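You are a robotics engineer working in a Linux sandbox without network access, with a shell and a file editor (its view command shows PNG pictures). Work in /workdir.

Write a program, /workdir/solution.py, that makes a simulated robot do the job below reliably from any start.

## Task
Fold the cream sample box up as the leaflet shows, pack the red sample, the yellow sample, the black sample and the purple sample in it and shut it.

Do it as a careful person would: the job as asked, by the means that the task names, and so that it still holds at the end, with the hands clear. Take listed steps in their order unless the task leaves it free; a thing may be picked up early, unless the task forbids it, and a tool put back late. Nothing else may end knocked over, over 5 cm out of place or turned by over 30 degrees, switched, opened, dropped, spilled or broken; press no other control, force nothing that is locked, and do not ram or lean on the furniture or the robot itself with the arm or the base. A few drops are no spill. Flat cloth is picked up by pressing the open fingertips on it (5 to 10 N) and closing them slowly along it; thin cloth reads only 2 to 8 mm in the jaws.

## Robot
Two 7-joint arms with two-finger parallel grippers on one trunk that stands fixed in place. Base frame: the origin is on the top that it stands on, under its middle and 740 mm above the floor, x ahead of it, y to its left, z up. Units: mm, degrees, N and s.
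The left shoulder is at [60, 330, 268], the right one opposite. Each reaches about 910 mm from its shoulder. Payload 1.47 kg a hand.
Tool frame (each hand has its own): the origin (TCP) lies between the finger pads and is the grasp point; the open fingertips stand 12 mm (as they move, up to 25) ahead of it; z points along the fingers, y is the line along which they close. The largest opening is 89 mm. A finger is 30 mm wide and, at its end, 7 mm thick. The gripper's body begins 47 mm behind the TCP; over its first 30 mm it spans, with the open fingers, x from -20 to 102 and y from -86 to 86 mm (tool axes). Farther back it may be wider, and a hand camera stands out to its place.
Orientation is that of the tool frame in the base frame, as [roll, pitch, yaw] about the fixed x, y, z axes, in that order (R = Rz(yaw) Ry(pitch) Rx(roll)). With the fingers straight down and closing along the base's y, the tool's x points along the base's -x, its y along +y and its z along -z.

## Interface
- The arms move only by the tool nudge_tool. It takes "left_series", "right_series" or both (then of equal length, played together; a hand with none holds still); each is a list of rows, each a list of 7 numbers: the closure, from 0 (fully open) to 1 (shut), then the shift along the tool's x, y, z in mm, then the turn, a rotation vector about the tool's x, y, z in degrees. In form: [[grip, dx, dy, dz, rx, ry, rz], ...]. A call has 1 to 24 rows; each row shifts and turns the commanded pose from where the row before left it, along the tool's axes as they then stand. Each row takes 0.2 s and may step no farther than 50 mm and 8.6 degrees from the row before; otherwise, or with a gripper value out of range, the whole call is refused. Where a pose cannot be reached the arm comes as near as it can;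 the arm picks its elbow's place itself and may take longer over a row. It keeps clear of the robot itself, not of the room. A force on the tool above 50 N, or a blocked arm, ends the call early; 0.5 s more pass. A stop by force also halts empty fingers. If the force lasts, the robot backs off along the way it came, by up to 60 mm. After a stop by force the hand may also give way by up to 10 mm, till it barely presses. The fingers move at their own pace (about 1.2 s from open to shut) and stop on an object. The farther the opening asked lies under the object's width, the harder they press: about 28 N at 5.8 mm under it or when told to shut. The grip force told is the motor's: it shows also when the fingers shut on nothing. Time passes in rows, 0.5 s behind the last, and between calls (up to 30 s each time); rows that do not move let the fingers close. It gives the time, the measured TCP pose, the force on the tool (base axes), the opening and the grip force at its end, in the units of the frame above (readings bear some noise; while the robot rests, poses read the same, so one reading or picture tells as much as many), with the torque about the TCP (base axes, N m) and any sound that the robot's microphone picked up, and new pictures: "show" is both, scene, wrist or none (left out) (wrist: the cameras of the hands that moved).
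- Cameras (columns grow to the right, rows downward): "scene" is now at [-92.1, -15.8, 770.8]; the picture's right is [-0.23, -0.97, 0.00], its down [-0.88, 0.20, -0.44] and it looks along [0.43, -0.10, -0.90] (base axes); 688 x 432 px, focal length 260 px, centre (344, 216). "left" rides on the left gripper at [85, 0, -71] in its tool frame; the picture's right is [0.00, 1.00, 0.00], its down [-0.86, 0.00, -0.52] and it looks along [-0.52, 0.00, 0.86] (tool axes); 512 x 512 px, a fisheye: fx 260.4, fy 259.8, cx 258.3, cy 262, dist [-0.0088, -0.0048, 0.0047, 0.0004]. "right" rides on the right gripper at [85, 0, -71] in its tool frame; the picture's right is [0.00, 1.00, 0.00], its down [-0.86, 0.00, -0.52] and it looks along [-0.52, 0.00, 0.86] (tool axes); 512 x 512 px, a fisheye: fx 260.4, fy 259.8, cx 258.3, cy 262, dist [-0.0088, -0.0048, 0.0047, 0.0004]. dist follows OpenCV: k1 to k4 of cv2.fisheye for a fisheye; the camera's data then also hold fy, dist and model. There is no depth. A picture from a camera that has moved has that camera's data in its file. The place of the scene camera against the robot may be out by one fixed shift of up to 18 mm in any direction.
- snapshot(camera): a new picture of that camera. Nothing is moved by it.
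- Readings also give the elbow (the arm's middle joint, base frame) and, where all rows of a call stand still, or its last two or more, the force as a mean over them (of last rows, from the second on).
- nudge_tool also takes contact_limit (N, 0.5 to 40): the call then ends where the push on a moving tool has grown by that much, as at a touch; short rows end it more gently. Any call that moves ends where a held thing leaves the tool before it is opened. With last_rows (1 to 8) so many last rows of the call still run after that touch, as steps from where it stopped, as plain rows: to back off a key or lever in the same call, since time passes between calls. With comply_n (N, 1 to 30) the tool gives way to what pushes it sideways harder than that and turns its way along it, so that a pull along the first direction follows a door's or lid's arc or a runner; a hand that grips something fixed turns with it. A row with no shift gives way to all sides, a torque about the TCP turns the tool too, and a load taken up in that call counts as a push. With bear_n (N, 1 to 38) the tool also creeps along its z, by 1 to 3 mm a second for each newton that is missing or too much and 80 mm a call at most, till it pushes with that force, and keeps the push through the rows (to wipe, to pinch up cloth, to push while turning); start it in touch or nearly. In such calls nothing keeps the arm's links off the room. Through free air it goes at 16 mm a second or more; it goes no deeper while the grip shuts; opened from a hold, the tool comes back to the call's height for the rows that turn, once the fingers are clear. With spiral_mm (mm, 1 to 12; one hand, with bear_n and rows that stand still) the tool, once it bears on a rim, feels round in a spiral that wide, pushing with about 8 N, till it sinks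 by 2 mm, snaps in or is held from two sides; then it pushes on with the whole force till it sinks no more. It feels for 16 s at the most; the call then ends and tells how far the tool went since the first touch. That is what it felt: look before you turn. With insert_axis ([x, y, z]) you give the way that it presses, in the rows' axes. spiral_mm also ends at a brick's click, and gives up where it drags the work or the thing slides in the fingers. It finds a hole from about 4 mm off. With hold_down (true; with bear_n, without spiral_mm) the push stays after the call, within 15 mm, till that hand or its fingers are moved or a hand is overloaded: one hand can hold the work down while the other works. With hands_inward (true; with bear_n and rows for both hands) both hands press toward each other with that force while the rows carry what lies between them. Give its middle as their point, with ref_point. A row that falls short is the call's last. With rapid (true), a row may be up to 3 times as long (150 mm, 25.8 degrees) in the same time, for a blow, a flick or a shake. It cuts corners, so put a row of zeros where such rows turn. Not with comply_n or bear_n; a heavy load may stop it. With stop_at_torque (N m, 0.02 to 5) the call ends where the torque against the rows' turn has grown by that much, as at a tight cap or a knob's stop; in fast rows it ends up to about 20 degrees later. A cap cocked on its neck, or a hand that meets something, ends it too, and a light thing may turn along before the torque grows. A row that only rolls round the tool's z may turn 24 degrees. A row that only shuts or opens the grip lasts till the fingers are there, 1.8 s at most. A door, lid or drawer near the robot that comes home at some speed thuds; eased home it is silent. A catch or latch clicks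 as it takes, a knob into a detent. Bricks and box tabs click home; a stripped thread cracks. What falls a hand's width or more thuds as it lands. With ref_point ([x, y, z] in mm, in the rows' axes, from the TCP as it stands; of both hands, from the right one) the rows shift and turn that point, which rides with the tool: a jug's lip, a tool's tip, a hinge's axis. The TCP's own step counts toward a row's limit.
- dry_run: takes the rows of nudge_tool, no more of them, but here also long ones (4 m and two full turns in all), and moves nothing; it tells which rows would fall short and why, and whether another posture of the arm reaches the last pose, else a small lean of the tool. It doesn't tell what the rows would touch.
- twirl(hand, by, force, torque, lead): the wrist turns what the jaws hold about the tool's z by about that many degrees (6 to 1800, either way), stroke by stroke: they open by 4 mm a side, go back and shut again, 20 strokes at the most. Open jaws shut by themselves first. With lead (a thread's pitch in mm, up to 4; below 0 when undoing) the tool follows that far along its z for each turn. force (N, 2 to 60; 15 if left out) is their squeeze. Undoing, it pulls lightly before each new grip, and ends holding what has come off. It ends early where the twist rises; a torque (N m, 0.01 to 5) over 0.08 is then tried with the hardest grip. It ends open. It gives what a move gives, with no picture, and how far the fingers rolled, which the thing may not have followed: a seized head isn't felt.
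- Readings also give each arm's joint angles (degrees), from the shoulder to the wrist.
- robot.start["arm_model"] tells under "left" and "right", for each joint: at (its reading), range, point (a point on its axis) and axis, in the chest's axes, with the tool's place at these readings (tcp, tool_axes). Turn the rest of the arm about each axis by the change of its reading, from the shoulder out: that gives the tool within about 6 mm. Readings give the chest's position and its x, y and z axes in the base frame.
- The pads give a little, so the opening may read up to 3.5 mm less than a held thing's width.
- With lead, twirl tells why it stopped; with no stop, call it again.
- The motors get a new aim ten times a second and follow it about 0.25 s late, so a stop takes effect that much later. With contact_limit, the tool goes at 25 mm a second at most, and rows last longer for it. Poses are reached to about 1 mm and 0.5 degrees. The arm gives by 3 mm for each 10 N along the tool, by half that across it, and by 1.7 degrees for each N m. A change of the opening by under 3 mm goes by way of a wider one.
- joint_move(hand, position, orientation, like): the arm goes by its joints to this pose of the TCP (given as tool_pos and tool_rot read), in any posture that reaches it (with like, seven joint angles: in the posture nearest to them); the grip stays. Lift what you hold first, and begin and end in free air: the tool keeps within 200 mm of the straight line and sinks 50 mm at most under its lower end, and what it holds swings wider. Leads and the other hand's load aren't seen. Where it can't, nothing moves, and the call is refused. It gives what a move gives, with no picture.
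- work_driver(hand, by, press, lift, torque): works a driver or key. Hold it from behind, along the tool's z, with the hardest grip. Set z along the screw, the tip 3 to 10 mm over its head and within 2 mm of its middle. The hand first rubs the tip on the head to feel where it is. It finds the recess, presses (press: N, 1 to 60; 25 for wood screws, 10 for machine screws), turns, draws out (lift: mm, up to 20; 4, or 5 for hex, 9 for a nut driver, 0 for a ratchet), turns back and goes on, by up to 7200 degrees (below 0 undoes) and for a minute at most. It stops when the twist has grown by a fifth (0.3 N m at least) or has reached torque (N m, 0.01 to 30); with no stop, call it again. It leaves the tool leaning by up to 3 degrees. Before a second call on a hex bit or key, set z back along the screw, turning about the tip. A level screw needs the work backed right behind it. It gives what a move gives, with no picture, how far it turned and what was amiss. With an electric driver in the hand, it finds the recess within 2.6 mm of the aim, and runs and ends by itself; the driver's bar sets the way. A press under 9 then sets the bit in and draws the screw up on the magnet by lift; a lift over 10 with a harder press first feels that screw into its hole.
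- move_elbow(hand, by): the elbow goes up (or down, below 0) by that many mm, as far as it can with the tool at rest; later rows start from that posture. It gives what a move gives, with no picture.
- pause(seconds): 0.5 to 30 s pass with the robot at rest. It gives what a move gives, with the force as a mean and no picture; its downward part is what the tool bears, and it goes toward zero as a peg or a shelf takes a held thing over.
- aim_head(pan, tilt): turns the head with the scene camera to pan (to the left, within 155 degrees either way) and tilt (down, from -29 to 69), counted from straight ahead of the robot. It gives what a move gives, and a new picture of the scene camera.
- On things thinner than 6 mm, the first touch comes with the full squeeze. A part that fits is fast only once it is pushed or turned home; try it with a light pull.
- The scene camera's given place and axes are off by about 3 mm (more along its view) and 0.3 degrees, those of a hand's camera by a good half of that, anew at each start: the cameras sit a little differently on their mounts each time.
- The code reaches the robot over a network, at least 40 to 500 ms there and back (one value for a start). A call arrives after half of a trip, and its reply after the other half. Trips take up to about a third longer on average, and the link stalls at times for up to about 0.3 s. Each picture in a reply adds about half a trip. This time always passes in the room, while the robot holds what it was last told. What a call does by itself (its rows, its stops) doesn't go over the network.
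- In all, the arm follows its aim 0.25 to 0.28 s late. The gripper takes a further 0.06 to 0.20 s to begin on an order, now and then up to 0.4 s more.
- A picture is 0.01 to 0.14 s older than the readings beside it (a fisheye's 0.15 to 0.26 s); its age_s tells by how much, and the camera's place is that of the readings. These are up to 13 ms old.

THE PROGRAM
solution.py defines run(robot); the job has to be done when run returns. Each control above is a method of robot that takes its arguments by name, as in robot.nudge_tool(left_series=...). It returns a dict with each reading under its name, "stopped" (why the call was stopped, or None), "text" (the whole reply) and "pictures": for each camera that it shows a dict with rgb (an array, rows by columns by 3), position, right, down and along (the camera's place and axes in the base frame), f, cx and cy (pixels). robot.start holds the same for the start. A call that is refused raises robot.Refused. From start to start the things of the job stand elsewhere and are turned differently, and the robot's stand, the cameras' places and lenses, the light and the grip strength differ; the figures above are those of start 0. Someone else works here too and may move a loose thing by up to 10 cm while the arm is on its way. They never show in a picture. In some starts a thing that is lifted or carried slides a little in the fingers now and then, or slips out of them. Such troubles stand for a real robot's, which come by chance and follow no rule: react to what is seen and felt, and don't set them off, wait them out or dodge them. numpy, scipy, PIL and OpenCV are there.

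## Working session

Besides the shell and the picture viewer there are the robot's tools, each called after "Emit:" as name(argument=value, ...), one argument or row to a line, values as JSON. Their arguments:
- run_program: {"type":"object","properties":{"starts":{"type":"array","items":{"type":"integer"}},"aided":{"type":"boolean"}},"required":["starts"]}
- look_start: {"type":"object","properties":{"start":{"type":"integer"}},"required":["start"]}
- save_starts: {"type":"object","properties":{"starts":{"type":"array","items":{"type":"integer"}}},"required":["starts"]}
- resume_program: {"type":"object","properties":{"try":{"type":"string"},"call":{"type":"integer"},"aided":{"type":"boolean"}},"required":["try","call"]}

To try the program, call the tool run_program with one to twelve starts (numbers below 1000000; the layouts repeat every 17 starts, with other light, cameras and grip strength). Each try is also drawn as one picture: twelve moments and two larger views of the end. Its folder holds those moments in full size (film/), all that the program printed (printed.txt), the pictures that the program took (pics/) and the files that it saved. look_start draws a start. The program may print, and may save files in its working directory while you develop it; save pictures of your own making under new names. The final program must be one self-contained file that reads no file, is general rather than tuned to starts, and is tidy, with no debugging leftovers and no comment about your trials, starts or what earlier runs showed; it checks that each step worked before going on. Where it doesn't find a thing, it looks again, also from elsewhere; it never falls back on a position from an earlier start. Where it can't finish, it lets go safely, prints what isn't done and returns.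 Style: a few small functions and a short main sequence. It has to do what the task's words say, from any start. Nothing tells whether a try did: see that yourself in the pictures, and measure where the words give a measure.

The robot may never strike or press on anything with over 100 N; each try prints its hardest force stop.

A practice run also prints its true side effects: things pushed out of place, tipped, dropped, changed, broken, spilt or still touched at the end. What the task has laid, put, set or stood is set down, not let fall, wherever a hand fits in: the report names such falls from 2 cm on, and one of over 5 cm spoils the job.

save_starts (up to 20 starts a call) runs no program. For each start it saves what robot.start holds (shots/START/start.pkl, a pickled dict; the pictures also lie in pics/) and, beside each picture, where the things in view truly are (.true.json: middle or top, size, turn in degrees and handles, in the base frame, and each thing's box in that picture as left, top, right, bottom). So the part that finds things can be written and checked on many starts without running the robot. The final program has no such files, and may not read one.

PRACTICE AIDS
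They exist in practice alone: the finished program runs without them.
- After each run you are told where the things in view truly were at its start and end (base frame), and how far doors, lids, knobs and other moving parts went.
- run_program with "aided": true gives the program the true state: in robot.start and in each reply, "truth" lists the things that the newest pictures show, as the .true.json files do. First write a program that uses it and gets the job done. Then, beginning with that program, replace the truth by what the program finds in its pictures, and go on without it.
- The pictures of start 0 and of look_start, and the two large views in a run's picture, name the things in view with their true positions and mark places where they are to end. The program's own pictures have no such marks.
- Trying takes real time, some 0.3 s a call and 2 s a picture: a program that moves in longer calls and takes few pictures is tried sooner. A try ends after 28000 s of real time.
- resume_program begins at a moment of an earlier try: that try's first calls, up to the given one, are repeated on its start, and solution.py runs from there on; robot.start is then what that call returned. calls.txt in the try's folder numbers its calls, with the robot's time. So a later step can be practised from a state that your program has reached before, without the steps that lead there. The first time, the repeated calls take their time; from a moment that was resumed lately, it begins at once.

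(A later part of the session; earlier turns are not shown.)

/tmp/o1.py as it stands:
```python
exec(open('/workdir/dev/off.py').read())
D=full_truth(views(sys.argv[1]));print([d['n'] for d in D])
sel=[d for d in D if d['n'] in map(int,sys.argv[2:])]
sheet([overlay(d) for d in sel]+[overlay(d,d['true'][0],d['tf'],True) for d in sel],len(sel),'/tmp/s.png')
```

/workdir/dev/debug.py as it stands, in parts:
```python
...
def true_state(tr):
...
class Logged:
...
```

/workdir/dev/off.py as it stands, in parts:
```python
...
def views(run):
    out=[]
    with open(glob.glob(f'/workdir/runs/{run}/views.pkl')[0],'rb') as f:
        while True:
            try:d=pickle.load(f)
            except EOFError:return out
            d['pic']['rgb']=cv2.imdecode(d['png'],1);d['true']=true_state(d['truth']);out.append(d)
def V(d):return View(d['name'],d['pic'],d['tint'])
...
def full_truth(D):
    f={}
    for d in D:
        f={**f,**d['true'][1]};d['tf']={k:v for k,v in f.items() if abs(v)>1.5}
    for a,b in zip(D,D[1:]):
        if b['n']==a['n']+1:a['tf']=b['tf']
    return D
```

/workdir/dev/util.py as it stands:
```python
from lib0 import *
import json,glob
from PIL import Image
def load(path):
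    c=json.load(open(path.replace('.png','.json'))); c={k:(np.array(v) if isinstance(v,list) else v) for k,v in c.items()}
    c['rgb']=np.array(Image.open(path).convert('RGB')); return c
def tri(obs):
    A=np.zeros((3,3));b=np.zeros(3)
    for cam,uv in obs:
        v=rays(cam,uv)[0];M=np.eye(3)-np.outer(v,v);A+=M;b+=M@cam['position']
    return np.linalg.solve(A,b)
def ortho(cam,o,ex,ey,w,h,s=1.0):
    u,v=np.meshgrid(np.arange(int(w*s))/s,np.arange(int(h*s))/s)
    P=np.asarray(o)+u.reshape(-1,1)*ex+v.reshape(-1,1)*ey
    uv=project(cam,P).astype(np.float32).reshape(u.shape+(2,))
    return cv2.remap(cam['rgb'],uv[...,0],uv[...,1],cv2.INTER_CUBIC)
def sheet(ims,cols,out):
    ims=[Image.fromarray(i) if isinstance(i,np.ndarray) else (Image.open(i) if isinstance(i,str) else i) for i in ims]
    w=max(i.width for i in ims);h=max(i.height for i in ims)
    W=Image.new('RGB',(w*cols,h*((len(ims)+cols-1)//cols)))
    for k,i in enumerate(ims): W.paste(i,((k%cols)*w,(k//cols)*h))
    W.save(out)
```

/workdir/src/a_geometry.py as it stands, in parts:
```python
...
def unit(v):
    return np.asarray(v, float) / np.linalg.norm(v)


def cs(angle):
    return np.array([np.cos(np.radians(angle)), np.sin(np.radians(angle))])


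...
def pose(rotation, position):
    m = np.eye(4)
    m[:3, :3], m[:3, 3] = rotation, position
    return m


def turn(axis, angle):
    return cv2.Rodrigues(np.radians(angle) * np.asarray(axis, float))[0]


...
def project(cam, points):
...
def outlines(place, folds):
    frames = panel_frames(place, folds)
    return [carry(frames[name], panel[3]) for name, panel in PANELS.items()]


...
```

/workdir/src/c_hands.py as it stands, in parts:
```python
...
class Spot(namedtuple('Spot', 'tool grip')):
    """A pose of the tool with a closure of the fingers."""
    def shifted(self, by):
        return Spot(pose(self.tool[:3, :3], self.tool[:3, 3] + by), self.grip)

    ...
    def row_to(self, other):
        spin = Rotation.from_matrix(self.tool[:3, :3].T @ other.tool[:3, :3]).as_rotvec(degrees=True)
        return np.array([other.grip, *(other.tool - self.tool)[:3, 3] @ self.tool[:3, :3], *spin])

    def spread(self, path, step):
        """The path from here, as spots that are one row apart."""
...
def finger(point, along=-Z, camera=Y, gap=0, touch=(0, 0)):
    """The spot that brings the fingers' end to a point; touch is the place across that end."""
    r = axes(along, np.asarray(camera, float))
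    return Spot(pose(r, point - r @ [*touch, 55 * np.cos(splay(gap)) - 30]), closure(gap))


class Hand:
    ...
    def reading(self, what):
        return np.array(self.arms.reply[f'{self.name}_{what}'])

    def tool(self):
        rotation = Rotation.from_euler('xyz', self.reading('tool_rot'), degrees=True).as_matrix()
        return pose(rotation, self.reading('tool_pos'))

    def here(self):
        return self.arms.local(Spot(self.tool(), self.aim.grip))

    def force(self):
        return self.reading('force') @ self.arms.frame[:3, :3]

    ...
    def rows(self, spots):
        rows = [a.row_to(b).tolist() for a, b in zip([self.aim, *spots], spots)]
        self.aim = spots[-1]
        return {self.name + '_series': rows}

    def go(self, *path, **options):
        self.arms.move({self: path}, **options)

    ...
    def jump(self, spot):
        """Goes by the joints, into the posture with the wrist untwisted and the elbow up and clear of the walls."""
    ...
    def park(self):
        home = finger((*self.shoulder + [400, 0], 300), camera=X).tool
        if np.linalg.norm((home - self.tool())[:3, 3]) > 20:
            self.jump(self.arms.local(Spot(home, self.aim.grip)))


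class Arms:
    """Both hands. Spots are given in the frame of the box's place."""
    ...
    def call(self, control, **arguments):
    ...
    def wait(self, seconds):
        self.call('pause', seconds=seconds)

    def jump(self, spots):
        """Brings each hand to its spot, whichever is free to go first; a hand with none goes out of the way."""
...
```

```bash
cd /workdir; python3 /tmp/o1.py 078_start13 80 81 158 159 >/dev/null; L=runs/078_start13/log.txt; sed -n '/^#184/,/^#209/p' $L | cut -c1-140 | sed 's/ q\[.*//'
```

```text
#184 nudge_tool {'r': 7} t=296.5 
    l tip[ 1.6 41.4  6.3] F[-5.8 -6.2 27.3] g0.0/22.0
    r tip[   0.2 -141.8    6.5] F[0.  0.  0.4] g48.8/0.0
      T [ 299.4  -24.4 -105.1] Lbe=-22 Lfe=90 Ls=78 Rbe=-35 Rfe=92 Rs=90
#185 nudge_tool {'r': 12} t=299.6 
    l tip[ 2.  42.   6.3] F[-4.6 -4.9 27.2] g0.0/22.0
    r tip[   0.1 -108.5   38.2] F[0.1 0.1 0.2] g48.8/0.1
      T [ 300.   -24.6 -105.4] Lbe=-22 Lfe=90 Ls=78 Rbe=-35 Rfe=92 Rs=90
#186 nudge_tool {'r': 5} t=301.2 
    l tip[ 1.9 42.3  6.3] F[-4.6 -5.9 26.9] g0.0/22.5
    r tip[   0.4 -144.5    2. ] F[ 1.3 -0.1  3.1] g48.8/0.5
      T [ 300.   -25.  -105.5] Lbe=-22 Lfe=90 Ls=78 Rbe=-35 Rfe=92 Rs=90
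#187 nudge_tool {'r': 12} t=304.2 
    l tip[ 2.1 42.4  6.3] F[-4.2 -4.9 26. ] g0.0/22.0
    r tip[  -0.5 -118.    21.6] F[-0.2  0.2 -1. ] g0.2/20.3
      T [ 300.   -25.4 -105.4] Lbe=-22 Lfe=90 Ls=78 Rbe=-35 Rfe=92 Rs=90
#188 nudge_tool {'r': 12} t=306.8 
    l tip[ 2.2 42.6  6.3] F[-3.4 -4.3 26.4] g0.0/22.3
    r tip[  0.  -76.1  70.5] F[-0.4  0.8 -0.3] g0.2/20.5
    | right hand out of reach, approached as far as the arm can: row 10 (row 10: the arm would meet the other arm; short by 5.0 mm and 1.0 d
      T [ 300.   -25.4 -105.4] Lbe=-22 Lfe=90 Ls=78 Rbe=-35 Rfe=92 Rs=90
#189 pause {'seconds': 2} t=309.4 
    l tip[ 2.2 42.7  6.3] F[-4.1 -3.9 26.2] g0.0/22.2
      T [ 300.   -25.4 -105.4] Lbe=-22 Lfe=90 Ls=78 Rbe=-35 Rfe=92 Rs=90
#190 nudge_tool {'r': 7} t=311.5 
    l tip[ 2.3 42.7  6.3] F[-3.1 -3.5 25.4] g0.0/22.0
    r tip[  0.1 -90.9 114.8] F[-0.4  0.2 -0.7] g48.3/0.1
      T [ 300.   -25.6 -105.4] Lbe=-22 Lfe=90 Ls=78 Rbe=-35 Rfe=92 Rs=90
#191 nudge_tool {'r': 6} t=313.4 
    l tip[ 2.5 42.7  6.4] F[-3.7 -3.6 26.1] g0.0/21.7
    r tip[   0.6 -140.6   68.8] F[0.4 0.4 0.1] g48.3/0.0
      T [ 300.2  -25.6 -105.3] Lbe=-22 Lfe=90 Ls=78 Rbe=-35 Rfe=92 Rs=90
#192 nudge_tool {'r': 16} t=317.7 
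    l tip[ 2.6 42.7  6.4] F[-3.  -4.4 25.5] g0.0/22.0
    r tip[ -1.8 -47.9  46.7] F[-1.1 -0.4 -0.5] g43.6/0.0
      T [ 300.2  -25.6 -105.3] Lbe=-22 Lfe=90 Ls=78 Rbe=-35 Rfe=92 Rs=90
#193 nudge_tool {'r': 5} t=319.3 
    l tip[ 2.6 42.7  6.4] F[-3.4 -2.9 25.8] g0.0/22.5
    r tip[ -0.3 -55.4  31.5] F[0.1 0.1 0.3] g26.3/0.0
      T [ 300.4  -25.6 -105.1] Lbe=-22 Lfe=90 Ls=78 Rbe=-35 Rfe=92 Rs=90
#194 nudge_tool {'r': 4} t=320.8 
    l tip[ 2.5 42.8  6.4] F[-3.5 -3.5 26.1] g0.0/22.2
    r tip[  2.1 -67.   32.6] F[ 0.5  0.2 -0.4] g8.0/0.1
      T [ 300.4  -25.6 -105.1] Lbe=-22 Lfe=90 Ls=78 Rbe=-35 Rfe=92 Rs=90
#195 nudge_tool {'r': 7} t=322.8 
    l tip[ 2.6 42.8  6.4] F[-2.5 -3.9 25.3] g0.0/21.7
    r tip[ 56.7 -61.6  28. ] F[ 0.7 -0.5  0.4] g14.7/0.1
      T [ 300.4  -25.6 -105.1] Lbe=-22 Lfe=90 Ls=78 Rbe=-35 Rfe=92 Rs=90
#196 nudge_tool {'r': 6} t=324.6 
    l tip[ 2.6 42.8  6.4] F[-2.6 -3.5 25.2] g0.0/21.8
    r tip[ 57.9 -63.7   5.3] F[ 0.4  0.5 -1. ] g13.0/0.0
      T [ 300.4  -25.6 -105.1] Lbe=-22 Lfe=90 Ls=78 Rbe=-35 Rfe=92 Rs=90
#197 nudge_tool {'l': 8} t=327.7 
    l tip[-64.6 -60.4  66.4] F[ 0.2 -0.   0.5] g0.0/23.3
      T [ 299.   -24.6 -105.4] Lbe=-22 Lfe=90 Ls=78 Rbe=-35 Rfe=92 Rs=90
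#198 nudge_tool {'r': 1} t=329.0 
    r tip[ 58.  -63.3   5.4] F[-0.2 -0.1  0.1] g10.0/0.2
      T [ 299.   -24.6 -105.4] Lbe=-22 Lfe=90 Ls=78 Rbe=-35 Rfe=92 Rs=90
#199 nudge_tool {'l': 1} t=329.8 
    l tip[-71.9 -59.2  56.4] F[-0.3  0.4  0.4] g0.0/22.9
      T [ 299.   -24.6 -105.4] Lbe=-22 Lfe=90 Ls=78 Rbe=-35 Rfe=92 Rs=90
#200 nudge_tool {'l': 5} t=331.4 
    l tip[-68.8 -60.3  48.8] F[-1.  -0.6  3.9] g0.0/22.5
      T [ 299.   -24.6 -105.4] Lbe=-22 Lfe=90 Ls=78 Rbe=-35 Rfe=92 Rs=90
#201 nudge_tool {'l': 2} t=332.5 
    l tip[-68.4 -59.4  48.2] F[-0.5 -1.1  7.8] g0.0/22.2
    r tip[ 59.5 -63.7   4.6] F[ 2.9  1.2 -3.1] g10.0/0.2
      T [ 299.   -24.6 -105.4] Lbe=-22 Lfe=92 Ls=80 Rbe=-35 Rfe=92 Rs=90
#202 nudge_tool {'l': 2} t=333.5 
    l tip[-67.4 -58.   47.3] F[-0.1 -2.7 15.4] g0.0/22.6
    r tip[ 60.3 -63.6   4.3] F[ 3.8  2.4 -5. ] g10.0/0.1
      T [ 299.   -24.6 -105.4] Lbe=-22 Lfe=95 Ls=82 Rbe=-35 Rfe=92 Rs=90
#203 nudge_tool {'l': 2} t=334.5 
    l tip[-66.  -56.6  46.6] F[ 1.3 -3.8 20. ] g0.0/23.1
    r tip[ 61.1 -63.4   3.8] F[ 3.5  2.4 -6.3] g10.0/0.0
      T [ 299.   -24.6 -105.4] Lbe=-22 Lfe=99 Ls=84 Rbe=-35 Rfe=92 Rs=90
#204 nudge_tool {'l': 2} t=335.6 
    l tip[-65.1 -55.7  45.8] F[ 1.2 -5.4 26.1] g0.0/22.8
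    r tip[ 61.7 -63.    3.8] F[ 3.8  4.1 -6.4] g9.4/0.0
      T [ 299.   -24.6 -105.4] Lbe=-22 Lfe=102 Ls=86 Rbe=-35 Rfe=92 Rs=90
#205 nudge_tool {'r': 1} t=336.8 
    l tip[-64.8 -55.5  45.5] F[ 1.8 -5.2 25.7] g0.0/22.9
    r tip[ 62.4 -63.2   4. ] F[ 4.8  4.1 -8.6] g30.8/0.2
      T [ 299.6  -24.4 -105.1] Lbe=-22 Lfe=102 Ls=87 Rbe=-35 Rfe=92 Rs=90
#206 nudge_tool {'l': 5, 'r': 5} t=338.4 
    l tip[-63.5 -51.  131.2] F[-5.3 -4.8 21.8] g0.0/22.6
    r tip[ 74.2 -67.8 103.1] F[  5.4   4.6 -21.8] g30.8/0.1
      T [ 299.4  -22.6 -105.1] Lbe=-22 Lfe=90 Ls=87 Rbe=-35 Rfe=92 Rs=90
#207 snapshot {'camera': 'left'} t=338.4 
#208 snapshot {'camera': 'right'} t=338.4 
   LOOK ['l', 'r'] moved 2.1 err [-20.4 -53.4 -16.1] | Lfe=88 Ls=70 Rfe=63 Rs=80 fw=59 iw=93 wt=87
===== ERR [-20.4 -53.4 -16.1]
===== #159 r20  fw=59/0 wt=87/0 iw=93/0
===== Setback: nothing bears the fingers
#209 nudge_tool {'r': 1} t=340.2 
```

View /tmp/s.png

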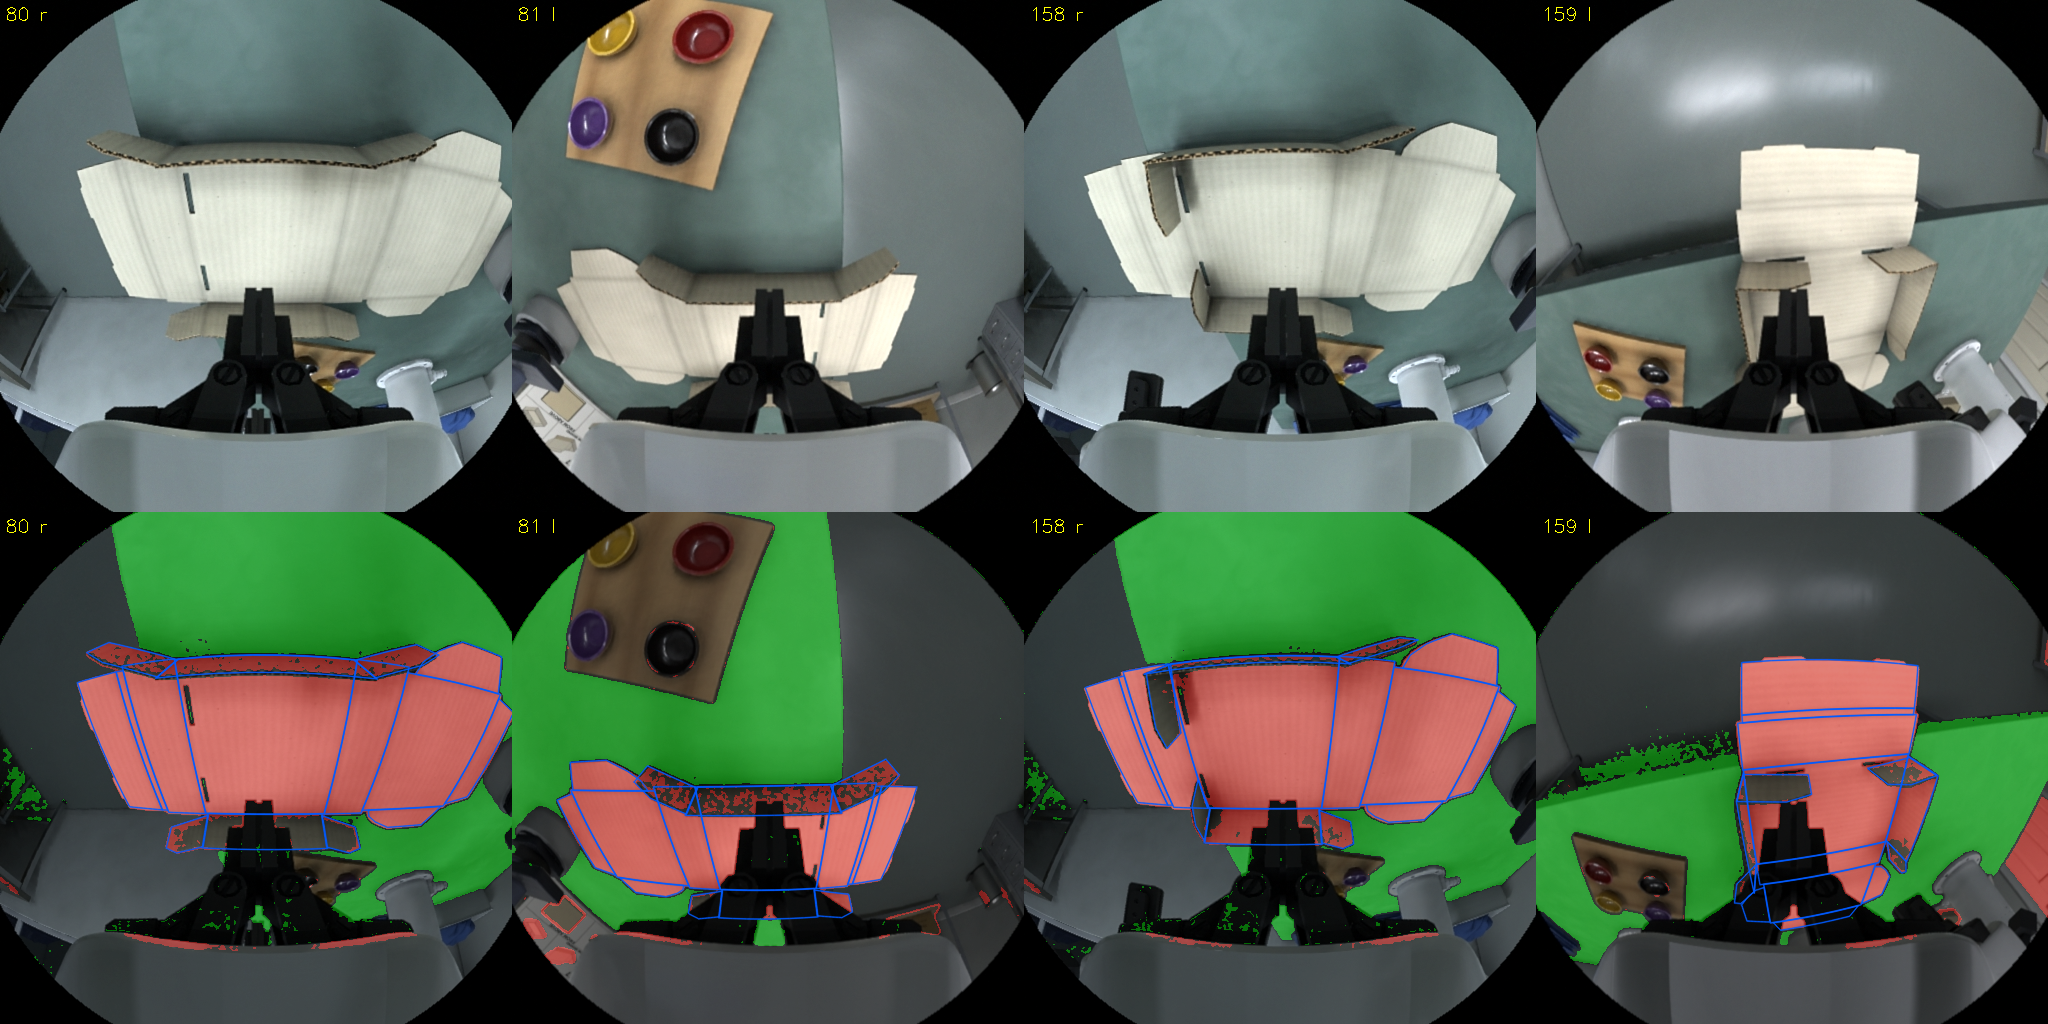

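```bash
cd /workdir; grep -n "def " dev/old/ops.py; sed -n '/^def front_lift/,/^def /p' dev/old/ops.py; cat dev/old/lib1.py | sed -n 1,70p; grep -E "^      T|BEGIN|SLIDE" runs/078_start13/log.txt | sed 's/T \[.*\]//' | uniq | sed -n 20,75p | tr '\n' ';' | tr -s ' '
```

```text
3:def cs(d): return np.array([np.cos(np.radians(d)),np.sin(np.radians(d))])
4:def padder(g,o,u,xdir,tilt=10,grip=0.6,gap=36.3,side=1):
8:def flap(g,h,o,u,L,xdir,over=150,top=55,i0=4,i1=6,tilt=10,grip=0.6,gap=36.3,rr=28,keys=None,step=6,split=False):
19:def ear(g,h,sx,sy,z,xdir,over=140,r=38,zt=14,a0=-50,dwell=5,keys=None):
21:    def A(a):
30:def grip_for(gap): return (40.15-np.degrees(np.arcsin((gap/2-9)/55)))/48.7
31:def chain(t1,t2,r,off=0):
35:def front_lift(g,h,xdir):
36:    def Q(a,b,t,gap=50):
48:def front_crease(g,h,xdir):
54:def front_roll(g,h,xdir):
55:    def I(p,gap,tilt):
63:def chain3(fw,wt,tot,r,off=1.5):
65:def roll2(g,h,xdir,fw=89,wt=48,r=25):
66:    def S(t,cam=None): g.st(h,t,['front','side','wall top','inner'],cam=cam);print('   gap',g.r[h+'_finger_gap'],g.r[h+'_finger_force'])
67:    def I(p,gap,tilt):
79:def roll3(g,h,xdir,fw=88,wt=42,x0=0,pre=((45,15,40,36),(65,20,50,36),(85,25,60,37),(89,35,75,38))):
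80:    def S(t,cam=None): g.st(h,t,['front','side','wall top','inner'],cam=cam);print('   gap',g.r[h+'_finger_gap'],g.r[h+'_finger_force'])
81:    def I(p,gap,tilt):
83:    def J(b,r,t):
91:def side(g,h,sx,xdir=(0,1,0),n=18):
102:def nudge_side(g,h,sx,xdir=(0,1,0)):
107:def raise_flap(g,h,o,u,L,xdir,k,over=135,tilt=7,m=12):
117:def side(g,h,sx,xdir=(0,1,0),n=18):
126:def closed_flap(g,h,o,u,L,xdir,k,over=160,tilt=7,m=12,dwell=5,deep=3):
138:def seek(g,h,Q,L,u):
147:def fold_flap(g,h,o,u,L,xdir,k,over=160,tilt=7,m=12,dwell=5,deep=3):
160:def fold2(g,h,o,u,L,xdir,k,over=160,m=11,dwell=5,deep=2,N=11,t2=22):
180:def fold3(g,h,o,u,L,k,over=160,m=12,dwell=5,deep=2,N=9,top=56):
200:def press(g,h,p,z,x,n=9):
203:def unpress(g,h,up=90):
205:def pass2(g,h,o,u,L,k,over=160,m=12,dwell=5,deep=2):
214:def backwall(g,h,sx):
216:    def W(be,d=0,a=70,s=21,psi=40):
225:def press(g,h,p,z,x,n=28):
233:def lift1(g,h,o,u,L,k,N=10,top=56,b=-5,tilt=0):
248:def fold3(g,h,o,u,L,k,over=160,m=12,dwell=5,deep=2,N=10,top=56):
def front_lift(g,h,xdir):
    def Q(a,b,t,gap=50):
        gr=grip_for(gap+2) if gap>3 else 1
        return (padder(g,(0,-66.5),(0,-1),xdir,t,gr,gap)(a,b),gr)
    g.go(**{h:[Q(103,40,2)]});g.go(**{h:[Q(103,4,2)]},step=20)
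    path=[Q(103,-2,4),Q(96,-2,4),Q(93,-1.8,4)]+[Q(*((48.5,-1.3)+(48-i)*cs(a)),t) for a,i,t in((4,5,0.5),(8,6,-2.5),(14,6.5,-3),(20,7,-2),(28,7.5,0),(36,7.5,2),(45,7.5,4),(55,7.5,6),(65,7,7))]
    g.go(**{h:path},step=9);g.st(h,'pass1',FK,cam=h)
    g.go(**{h:[Q(80,42,7),Q(100,30,7),Q(102,1,7)]},step=20);g.st(h,'back',FK,cam=h)
    g.go(**{h:[Q(49.5+47*cs(a)[0]+d,47*cs(a)[1]-m,7) for a,m,d in((14,10,0),(25,11,0),(35,12,0),(45,13,0),(55,14,0),(65,15,1),(75,17,2),(85,20,3))]},step=10);g.st(h,'pass2',FK,cam=h)
    g.go(**{h:[Q(53,22,4,25),Q(52.5,22,0,3),(None,1),(None,1)]},step=10);g.st(h,'pinched',FK,cam=h)
    g.go(**{h:[Q(*(chain(a,0,0)*0+45*cs(a)+6.8*cs(a+20-a/6)+19*cs(90+t)+(1.5-1.5*cs(a)[0],0)),-t,3) for a,t in zip(np.linspace(8,92,9),np.linspace(0,12,9))]},step=10)
    g.r=g.robot.pause(seconds=2);g.st(h,'over',FK,cam=h)
    g.go(**{h:[Q(30,75,0,40),Q(50,80,7,50),Q(50,115,7,50)]},step=15);g.st(h,'rest',FK,cam=h)
def front_crease(g,h,xdir):

def T(R,p):
    M=np.eye(4);M[:3,:3]=R;M[:3,3]=p;return M
def RZ(a): return Rot.from_euler('z',a,degrees=True).as_matrix()
def RX(a): return Rot.from_euler('x',a,degrees=True).as_matrix()
def RY(a): return Rot.from_euler('y',a,degrees=True).as_matrix()
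def tipz(g):
    a=np.radians(40.15-48.7*g); return 12+55*np.cos(a)-42.04
def gap_of(g):
    return 2*(9+55*np.sin(np.radians(40.15-48.7*g)))
class Rig:
    def __init__(s,robot):
        s.robot=robot;s.r=robot.start
        s.grip={h:float(np.clip(1-s.r[h+'_finger_gap']/89,0,1)) for h in('left','right')}
        for h in s.grip:
            if s.grip[h]>0.97:s.grip[h]=1.0
            if s.grip[h]<0.03:s.grip[h]=0.0
        s.cmd={h:s.pose(h) for h in('left','right')}
    def pose(s,h): return T(rpy2R(s.r[h+'_tool_rot']),s.r[h+'_tool_pos'])
    def force(s,h): return np.array(s.r[h+'_force'])
    def rows(s,h,path,step,turn):
        cur=s.cmd[h];out=[];g=s.grip[h]
        for item in path:
            M,g1=(item if isinstance(item,tuple) else (item,g))
            if M is None:M=cur
            rv=Rot.from_matrix(cur[:3,:3].T@M[:3,:3]).as_rotvec();d=M[:3,3]-cur[:3,3]
            n=max(1,int(np.ceil(max(np.linalg.norm(d)/step,np.degrees(np.linalg.norm(rv))/turn)-1e-6)))
            for k in range(n):
                out.append([float(g+(g1-g)*(k+1)/n)]+(cur[:3,:3].T@d/n).tolist()+np.degrees(rv/n).tolist())
                cur=T(cur[:3,:3]@Rot.from_rotvec(rv/n).as_matrix(),cur[:3,3]+d/n)
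            g=g1
        return out,cur,g
    def go(s,left=None,right=None,step=40,turn=8,**kw):
        rows={};end={}
        for h,p in(('left',left),('right',right)):
            if p is not None:
                rows[h],end[h],s.grip[h]=s.rows(h,p if isinstance(p,list) else [p],step,turn)
        n=max(len(v) for v in rows.values())
        for h,v in rows.items(): v+= [[v[-1][0]]+[0]*6]*(n-len(v))
        for i in range(0,n,24):
            s.r=s.robot.nudge_tool(**{h+'_series':v[i:i+24] for h,v in rows.items()},**kw)
            if s.r['stopped']:break
        for h in rows: s.cmd[h]=s.pose(h) if (s.r['stopped'] or 'bear_n' in kw or np.linalg.norm(s.force(h))<2.0) else end[h]
        if s.r['stopped'] and 'passed its limit' in s.r['stopped']: raise RuntimeError(s.r['stopped'])
        return s.r['stopped']
    def jump(s,h,M,like=None):
        kw={} if like is None else {'like':list(like)}
        s.r=s.robot.joint_move(hand=h,position=M[:3,3].tolist(),orientation=R2rpy(M[:3,:3]),**kw);s.cmd[h]=M.copy()
    def snap(s,c):
        r=s.robot.snapshot(camera=c);s.truth=r.get('truth');return r['pictures'][c]
    def angles(s,tr=None):
        tr=tr or s.truth
        return {t['name'][17:] or 'box':(t['now'] if 'now' in t else (t['centre'],t['yaw'],t['tilt'])) for t in tr if t['name'].startswith('cream') and 'centre' in t}
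    def say(s,h,B=np.eye(4),tag=''):
        M=np.linalg.inv(B)@s.pose(h);C=np.linalg.inv(B)@s.cmd[h]
        print(tag,h[0],'t',s.r['time'],'p',M[:3,3].round(1),'err',(M-C)[:3,3].round(1),'F',(B[:3,:3].T@s.force(h)).round(1),'gap',s.r[h+'_finger_gap'],s.r['stopped'] or '')
def box_truth(tr):
    t={x['name']:x for x in tr}['cream sample box'];return T(RZ(t['yaw']),t['centre'][:2]+[0])
 Lbe=-22 Lfe=-22 Ls=86 Rbe=-58 Rfe=-58 Rs=154; Lbe=-22 Lfe=-22 Ls=86 Rbe=-28 Rfe=-28 Rs=88;===== BEGIN side [('side', 1)] l20 [321.3 -34.2 84.2]; Lbe=-22 Lfe=-22 Ls=86 Rbe=-28 Rfe=-28 Rs=88; Lbe=-22 Lfe=-22 Ls=86 Rbe=-50 Rfe=-50 Rs=153; Lbe=-22 Lfe=-22 Ls=86 Rbe=-67 Rfe=-67 Rs=157; Lbe=-22 Lfe=-22 Ls=86 Rbe=-36 Rfe=-36 Rs=93;===== BEGIN side [('side', 1)] l17 [323.5 -33.4 84.3]; Lbe=-22 Lfe=-22 Ls=86 Rbe=-36 Rfe=-36 Rs=93; Lbe=-22 Lfe=-22 Ls=86 Rbe=-54 Rfe=-54 Rs=154; Lbe=-22 Lfe=-22 Ls=86 Rbe=-62 Rfe=-62 Rs=155; Lbe=-22 Lfe=-22 Ls=86 Rbe=-36 Rfe=-36 Rs=93;===== BEGIN side [('side', 1)] l20 [326. -33.6 84.3]; Lbe=-22 Lfe=-22 Ls=86 Rbe=-36 Rfe=-36 Rs=93; Lbe=-22 Lfe=-22 Ls=86 Rbe=-50 Rfe=-50 Rs=152; Lbe=-22 Lfe=-22 Ls=86 Rbe=-58 Rfe=-58 Rs=154; Lbe=-22 Lfe=-22 Ls=86 Rbe=-36 Rfe=-36 Rs=93;===== BEGIN front ear [('front ear', -1)] r75 [327.2 -33. 84.3]; Lbe=-22 Lfe=-22 Ls=86 Rbe=-36 Rfe=-36 Rs=93; Lfe=-22 Ls=86 Rbe=-36 Rfe=-36 Rs=93; Lbe=-22 Lfe=-22 Ls=86 Rbe=-36 Rfe=-36 Rs=93; Lbe=-22 Lfe=156 Ls=78 Rbe=-36 Rfe=-36 Rs=93; Lfe=90 Ls=78 Rbe=-36 Rfe=-36 Rs=93; Lbe=-22 Lfe=90 Ls=78 Rbe=-36 Rfe=-36 Rs=93;===== BEGIN front ear [('front ear', 1)] l49 [327. -35.6 84.4]; Lbe=-22 Lfe=90 Ls=78 Rbe=-36 Rfe=-36 Rs=93; Lbe=-22 Lfe=90 Ls=78 Rfe=-36 Rs=93; Lbe=-22 Lfe=90 Ls=78 Rbe=-36 Rfe=-36 Rs=93; Lbe=-22 Lfe=90 Ls=78 Rbe=-36 Rfe=159 Rs=81; Lbe=-22 Lfe=90 Ls=78 Rbe=-35 Rfe=159 Rs=81; Lbe=-22 Lfe=90 Ls=78 Rfe=92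 Rs=81; Lbe=-22 Lfe=90 Ls=78 Rbe=-35 Rfe=92 Rs=81;===== SLIDE left [87. 0. 46.6] [0. 1. 0.] [297.2 -19.1 254.4]; Lbe=-22 Lfe=90 Ls=78 Rbe=-35 Rfe=92 Rs=81; Lfe=90 Ls=78 Rbe=-35 Rfe=92 Rs=81; Lfe=90 Ls=78 Rbe=-35 Rfe=92 Rs=90;===== BEGIN front wall ['front wall', 'wall top', 'inner wall'] r20 [296.5 -20.1 254.7]; Lbe=-22 Lfe=90 Ls=78 Rbe=-35 Rfe=92 Rs=90; Lbe=-22 Lfe=92 Ls=80 Rbe=-35 Rfe=92 Rs=90; Lbe=-22 Lfe=95 Ls=82 Rbe=-35 Rfe=92 Rs=90; Lbe=-22 Lfe=99 Ls=84 Rbe=-35 Rfe=92 Rs=90; Lbe=-22 Lfe=102 Ls=86 Rbe=-35 Rfe=92 Rs=90; Lbe=-22 Lfe=102 Ls=87 Rbe=-35 Rfe=92 Rs=90; Lbe=-22 Lfe=90 Ls=87 Rbe=-35 Rfe=92 Rs=90;===== SLIDE left [87. 0. 46.6] [0. 1. 0.] [298.2 -19. 258.8]; Lbe=-22 Lfe=90 Ls=87 Rbe=-35 Rfe=92 Rs=90;===== SLIDE left [87. 0. 46.6] [0. 1. 0.] [298.2 -19. 258.8]; Lbe=-22 Lfe=90 Ls=87 Rfe=92 Rs=90; Lbe=-22 Lfe=90 Ls=87 Rbe=-35 Rfe=92 Rs=90;===== SLIDE left [87. 0. 46.6] [0. 1. 0.] [287.4 -43.2 274. ]; Lbe=-22 Lfe=90 Ls=87 Rbe=-35 Rfe=92 Rs=90; Lfe=90 Ls=87 Rbe=-35 Rfe=92 Rs=90; Lfe=90 Ls=87 Rbe=-35 Rfe=92 Rs=89; Lbe=-22 Lfe=90 Ls=87 Rbe=-35 Rfe=92 Rs=89;===== BEGIN front wall ['front wall', 'wall top', 'inner wall'] r20 [288.4 -38.9 273.6]; Lbe=-22 Lfe=90 Ls=87 Rbe=-35 Rfe=92 Rs=89;
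```

```bash
cd /workdir; cat > dev/t1.py <<'E'
def run(robot):
    robot=Logged(robot);a=Arms(robot);L,R=a.hands;a.place=np.zeros(3)
    for h in a.hands:h.park()
    robot.snapshot(camera='scene');p=true_state(robot.truth)[0];out=[]
    def tp():
        robot.snapshot(camera='scene');return true_state(robot.truth)[0]
    def tryj(tag,h,s,like=True):
        try:
            if like:h.jump(s)
            else: a.call('joint_move',hand=h.name,position=s.tool[:3,3].tolist(),orientation=Rotation.from_matrix(s.tool[:3,:3]).as_euler('xyz',degrees=True).tolist());h.aim=Spot(h.tool(),h.aim.grip)
            out.append(f"{tag} ok {h.reading('joint angles').round()}");return True
        except Trouble as t: out.append(f'{tag} NO {str(t)[:60]}');return False
    if abs(p[1]+178)<5:
        s=finger((184,-177,111),camera=(*cs(-161),0))
        for tag,sp,like in(('same',s,1),('nolike',s,0),('high',s.shifted(100*Z),1),('cam',finger((184,-177,111),camera=(*cs(-76),0)),1),('cam2',finger((184,-177,111),camera=(*cs(19),0)),1),('x+40',s.shifted(40*X),1),('y+50',s.shifted(50*Y),1)):
            if tryj(tag,L,sp,like):L.park()
        tryj('via',L,finger((300,-100,130),camera=(*cs(-140),0)));tryj('then',L,s)
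        out.append(robot.dry_run(left_series=[L.aim.row_to(s).tolist()])['text'][:200])
        L.park();tryj('Rout',R,finger((480,-420,300),camera=X));tryj('same2',L,s);L.park();R.park()
        L.jump(finger((330,0,150),camera=(*cs(-50),0)))
        for step in(40,20,10):
            for d,still in((-100*Z,0),(100*Z,0),(-100*Z,1),(100*Z,2)):
                keep=L.aim.shifted(d);a.call('nudge_tool',**L.rows(L.aim.spread([keep]*(1+still),step)));e0=(L.tool()-keep.tool)[:3,3];a.wait(.5);e1=(L.tool()-keep.tool)[:3,3]
                out.append(f'{step}/{still} {e0}{e1}')
    else:
        for lean,n,d,spin,gap in((0,6,(70,-50),0,0),(0,6,(-70,50),0,0),(.3,10,(70,-50),0,0),(.3,10,(-70,50),0,0),(.3,7,(60,40),0,0),(0,7,(-60,-40),0,0),(0,7,(0,0),40,0),(0,7,(0,0),-40,60),(0,7,(70,-50),30,60),(0,7,(-70,50),-30,87)):
            p=tp();u=np.append(unit(p[:2]-L.shoulder),0);g=finger((*p[:2],3+15*lean),-Z-lean*u,u,gap)
            L.jump(g.shifted(100*Z));L.go(g.shifted(15*Z));a.wait(.5);L.aim=Spot(L.tool(),L.aim.grip);L.go(g.shifted(-.5*Z),step=4)
            e=Spot(pose(turn(Z,spin)@g.tool[:3,:3],g.tool[:3,3]+[*d,0]),g.grip);st=''
            try:L.go(*L.aim.spread([e],7) if not spin else [Spot(pose(turn(Z,spin*k)@g.tool[:3,:3],g.tool[:3,3]+np.array([*d,0])*k),g.grip) for k in np.linspace(0,1,14)[1:]],step=7,bear_n=n)
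            except Trouble as t:st='STOP'
            f=L.force();L.go(L.here().shifted(100*Z));L.park();q=tp();out.append(f'lean{lean} n{n} {d} {spin} g{gap}: {q-p} F{f} {st}')
    open('brief.txt','w').write('\n'.join(out)+'\n')
E
dev/mk
```

```text
65631 solution.py
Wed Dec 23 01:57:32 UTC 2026
```

Emit:
run_program(
  starts=[0,13],
  aided=true,
)

```text
start 0: the program ran to its end; ended at 81 s after 48 calls; force stops 0; side effects: none; picture: runs/079_start0/film.png
truly, at the start (base frame, mm): cream sample box middle [185.0, -178.0, 2.0], turned -161.0 degrees; red sample middle [190.0, 189.0, 18.0], turned -34.0 degrees; cream sample box inside top [185.0, -179.0, 3.0], turned -161.0 degrees; yellow sample middle [253.0, 147.0, 18.0], turned -34.0 degrees; black sample middle [232.0, 252.0, 18.0], turned -34.0 degrees; purple sample middle [295.0, 210.0, 18.0], turned -34.0 degrees; cream sample box left front ear middle [259.0, -56.0, 2.0], turned to -0.0 degrees (shut 90.0, open 0.0); cream sample box left side middle [288.0, -143.0, 2.0], turned to 0.0 degrees (shut 90.0, open 0.0); sample board middle [242.0, 200.0, 4.0], turned -34.0 degrees; cream sample box left back ear middle [316.0, -227.0, 2.0], turned to 0.0 degrees (shut 90.0, open 0.0)
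truly, at the end (base frame, mm): cream sample box middle [185.0, -178.0, 2.0], turned -161.0 degrees; red sample middle [190.0, 189.0, 18.0], turned -34.0 degrees; cream sample box inside top [185.0, -179.0, 3.0], turned -161.0 degrees; yellow sample middle [253.0, 147.0, 18.0], turned -34.0 degrees; black sample middle [232.0, 252.0, 18.0], turned -34.0 degrees; purple sample middle [295.0, 210.0, 18.0], turned -34.0 degrees; cream sample box left front ear middle [259.0, -56.0, 2.0], turned to -0.0 degrees (shut 90.0, open 0.0); cream sample box left side middle [288.0, -143.0, 2.0], turned to 0.0 degrees (shut 90.0, open 0.0); cream sample box wall top middle [148.0, -69.0, 2.0], turned to -0.0 degrees (shut 90.0, open 0.0); cream sample box inner wall middle [140.0, -44.0, 2.0], turned to 0.0 degrees (shut 90.0, open 0.0); cream sample box front wall middle [156.0, -93.0, 2.0], turned to -0.0 degrees (shut 90.0, open 0.0); sample board middle [242.0, 200.0, 4.0], turned -34.0 degrees; cream sample box left back ear middle [316.0, -227.0, 2.0], turned to 0.0 degrees (shut 90.0, open 0.0); cream sample box back wall middle [213.0, -262.0, 2.0], turned to -0.0 degrees (shut 90.0, open 0.0); cream sample box left lid wing middle [335.0, -313.0, 2.0], turned to 0.0 degrees (shut 90.0, open 0.0); cream sample box right front ear middle [52.0, -126.0, 2.0], turned to -0.0 degrees (shut 90.0, open 0.0)
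truly, parts that move: cream sample box left front ear turns from 90 (shut) to 0 (open) degrees: -0 at the start, -0 to -0 on the way, -0 at the end; cream sample box left side turns from 90 (shut) to 0 (open) degrees: 0 at the start, 0 to 0 on the way, 0 at the end; cream sample box left back ear turns from 90 (shut) to 0 (open) degrees: 0 at the start, 0 to 0 on the way, 0 at the end; cream sample box left lid wing turns from 90 (shut) to 0 (open) degrees: 0 at the start, 0 to 0 on the way, 0 at the end; cream sample box lid flap turns from 90 (shut) to 0 (open) degrees: 0 at the start, 0 to 0 on the way, 0 at the end; cream sample box lid turns from 90 (shut) to 0 (open) degrees: -0 at the start, -0 to -0 on the way, -0 at the end; cream sample box back wall turns from 90 (shut) to 0 (open) degrees: -0 at the start, -0 to -0 on the way, -0 at the end; cream sample box front wall turns from 90 (shut) to 0 (open) degrees: -0 at the start, -0 to -0 on the way, -0 at the end

start 13: the program ran to its end; ended at 143 s after 96 calls; force stops 0; side effects: none; picture: runs/079_start13/film.png
truly, at the start (base frame, mm): cream sample box middle [196.0, 4.0, 2.0], turned 85.0 degrees; red sample middle [314.0, 256.0, 18.0], turned 155.0 degrees; cream sample box inside top [194.0, 4.0, 3.0], turned 85.0 degrees; yellow sample middle [245.0, 289.0, 18.0], turned 155.0 degrees; black sample middle [282.0, 188.0, 18.0], turned 155.0 degrees; purple sample middle [213.0, 220.0, 18.0], turned 155.0 degrees; cream sample box inner wall middle [336.0, -9.0, 2.0], turned to 0.0 degrees (shut 90.0, open 0.0); cream sample box wall top middle [311.0, -7.0, 2.0], turned to -0.0 degrees (shut 90.0, open 0.0); cream sample box front wall middle [285.0, -5.0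, 2.0], turned to -0.0 degrees (shut 90.0, open 0.0); cream sample box right front ear middle [297.0, 104.0, 2.0], turned to -0.0 degrees (shut 90.0, open 0.0); cream sample box left front ear middle [277.0, -113.0, 2.0], turned to -0.0 degrees (shut 90.0, open 0.0); cream sample box right side middle [206.0, 112.0, 2.0], turned to 0.0 degrees (shut 90.0, open 0.0); folded blue work t-shirt middle [162.0, 714.0, 29.0], turned 91.0 degrees; sample board middle [263.0, 238.0, 4.0], turned 155.0 degrees; folded blue work t-shirt middle [144.0, 709.0, 9.0], turned 89.0 degrees; cream sample box left side middle [186.0, -105.0, 2.0], turned to 0.0 degrees (shut 90.0, open 0.0)
truly, at the end (base frame, mm): cream sample box middle [199.0, -20.0, 2.0], turned 86.0 degrees; red sample middle [314.0, 263.0, 18.0], turned 157.0 degrees; cream sample box inside top [198.0, -20.0, 3.0], turned 86.0 degrees; yellow sample middle [244.0, 293.0, 18.0], turned 157.0 degrees; black sample middle [284.0, 193.0, 18.0], turned 157.0 degrees; purple sample middle [215.0, 222.0, 18.0], turned 157.0 degrees; sample board middle [264.0, 243.0, 4.0], turned 157.0 degrees; cream sample box left front ear middle [282.0, -136.0, 2.0], turned to 0.1 degrees (shut 90.0, open 0.0); cream sample box right front ear middle [299.0, 81.0, 2.0], turned to 0.2 degrees (shut 90.0, open 0.0)
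truly, parts that move: cream sample box inner wall turns from 90 (shut) to 0 (open) degrees: 0 at the start, 0 to 0 on the way, 0 at the end; cream sample box wall top turns from 90 (shut) to 0 (open) degrees: -0 at the start, -0 to -0 on the way, 0 at the end; cream sample box front wall turns from 90 (shut) to 0 (open) degrees: -0 at the start, -0 to 0.1 on the way, 0 at the end; cream sample box right front ear turns from 90 (shut) to 0 (open) degrees: -0 at the start, -0 to 0.2 on the way, 0.2 at the end; cream sample box left front ear turns from 90 (shut) to 0 (open) degrees: -0 at the start, -0 to 0.2 on the way, 0.1 at the end; cream sample box right side turns from 90 (shut) to 0 (open) degrees: 0 at the start, 0 to 0.4 on the way, 0.4 at the end; cream sample box left side turns from 90 (shut) to 0 (open) degrees: 0 at the start, 0 to 0.3 on the way, 0.3 at the end; cream sample box back wall turns from 90 (shut) to 0 (open) degrees: -0 at the start, -0 to -0 on the way, -0 at the end
```

```bash
cd /workdir; cat runs/079*/brief.txt
```

```text
same NO it found no way there; nothing moved
nolike NO it found no way there; nothing moved
high NO it found no way there; nothing moved
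cam ok [ 74.  16.   2. 113.  -1.  52.   1.]
cam2 ok [ 78.  16.  -2. 113.   1.  51.  94.]
x+40 ok [ 70.  18.   3. 110.  -1.  52. -88.]
y+50 ok [ 58.   8.  18. 124.  -3.  48. -84.]
via ok [ 61.   9.  -0. 118.   0.  52. -80.]
then NO it found no way there; nothing moved
left hand would fall short: row 1 (row 1: the arm would meet the other arm; short by 7.0 mm and 1.0 degrees; no clear posture reaches the last pose from here; it does with the tool turned by [-14.0, -
Rout ok [ -9. -10.  -3. 112.  -1.  78. -12.]
same2 NO it found no way there; nothing moved
40/0 [0.5 0.  0.5][0.2 0.1 0.6]
40/0 [0.1 0.  0.4][0.3 0.  0.3]
40/1 [ 0.9 -0.7  0.6][ 0.9 -0.6  0.6]
40/2 [2.2 0.2 0.2][2.2 0.1 0.1]
20/0 [ 0.4 -1.7 -0.1][ 0.3 -1.6  0.2]
20/0 [ 1.1  0.2 -0.4][1.3 0.2 0.5]
20/1 [ 1.5 -0.5 -0.6][ 1.5 -0.4 -0.4]
20/2 [ 2.1  1.6 -0.2][ 2.1  1.5 -0.3]
10/0 [ 0.1  0.5 -0.5][ 0.3  0.6 -0.2]
10/0 [ 0.8  0.5 -0.1][ 0.8  0.4 -0.5]
10/1 [ 0.5  0.9 -0.6][ 0.5  1.  -0.4]
10/2 [ 0.4  0.7 -0.5][ 0.4  0.7 -0.6]
lean0 n6 (70, -50) 0 g0: [ 38. -30.  -1.] F[-1.9  1.9  5.6] 
lean0 n6 (-70, 50) 0 g0: [-46.  33.   2.] F[ 2.1 -1.   7.4] 
lean0.3 n10 (70, -50) 0 g0: [ 52.3 -38.4  -1. ] F[-4.7  2.9 13.4] 
lean0.3 n10 (-70, 50) 0 g0: [-47.3  32.4   1. ] F[ 1.7 -0.6  6. ] 
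lean0.3 n7 (60, 40) 0 g0: [36.2 17.8  1. ] F[-2.  -0.3  7.2] 
lean0 n7 (-60, -40) 0 g0: [-37.2 -31.8  -2. ] F[1.4 2.5 7.9] 
lean0 n7 (0, 0) 40 g0: [0. 0. 0.] F[0.9 0.8 4.7] 
lean0 n7 (0, 0) -40 g60: [ 3.  6. -1.] F[-0.8 -0.5  4.7] 
lean0 n7 (70, -50) 30 g60: [ 50.7 -45.2  11. ] F[-1.9  1.7  5.1] 
lean0 n7 (-70, 50) -30 g87: [-46.7  32.2  -9. ] F[ 1.3 -1.8  7. ] 
```

```bash
cd /workdir; grep -h "out of reach" runs/07*/log.txt runs/06*/log.txt| head -2 | cut -c1-600; grep -h "out of reach" runs/0*/printed.txt | head -2 | cut -c1-600; cat > /tmp/t1.py <<'E'
exec(open('/workdir/dev/off.py').read())
import matplotlib; matplotlib.use('Agg'); import matplotlib.pyplot as plt
fig,ax=plt.subplots(2,4,figsize=(16,8))
for j,run in enumerate(('078_start13','078_start14')):
  for k,cam in enumerate(('left','right')):
    S=[];F=[];O=[]
    for d in full_truth(views(run))[9:50:2]+full_truth(views(run))[10:50:2]:
        if d['name']!=cam or d['true'][0] is None:continue
        v=V(d);st=np.zeros((512,512),np.uint8);fl=st.copy()
        for o in outlines(d['true'][0],d['tf']):
            p=np.vstack([np.linspace(a,b,8) for a,b in zip(o,np.roll(o,-1,0))]);cv2.fillPoly(st if o[:,2].max()>20 else fl,[np.round(project(d['pic'],p)).astype(np.int32)],1)
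        ok=np.zeros((512,512),bool);ok[:280]=1;K=np.ones((7,7),np.uint8);T=np.dstack([v.tint,v.light])
        S.append(T[ok&(cv2.erode(st,K)>0)][::15]);F.append(T[ok&(cv2.erode(fl&~st,K)>0)][::150]);O.append(T[(cv2.dilate(fl|st,K)==0)][::400])
    for A,c in((O,'g'),(F,'b'),(S,'r')):
        A=np.vstack(A);ax[0,2*j+k].plot(A[:,0],A[:,1],c+'.',ms=1);ax[1,2*j+k].plot(A[:,1],A[:,2],c+'.',ms=1)
    ax[0,2*j+k].axis([-.1,.45,-.3,.2]);ax[1,2*j+k].axis([-.3,.2,-1.8,1.2]);ax[0,2*j+k].grid();ax[1,2*j+k].grid()
plt.tight_layout();plt.savefig('/tmp/s.png',dpi=90)
E
python3 /tmp/t1.py
```

```text
    | right hand out of reach, approached as far as the arm can: row 10 (row 10: the arm would meet the other arm; short by 5.0 mm and 1.0 degrees)
    | right hand out of reach, approached as far as the arm can: row 6 (row 6: the arm is stretched; short by 7.0 mm and 2.0 degrees)Traceback (most recent call last):
  File "/tmp/t1.py", line 2, in <module>
    import matplotlib; matplotlib.use('Agg'); import matplotlib.pyplot as plt
    ^^^^^^^^^^^^^^^^^
ModuleNotFoundError: No module named 'matplotlib'
```

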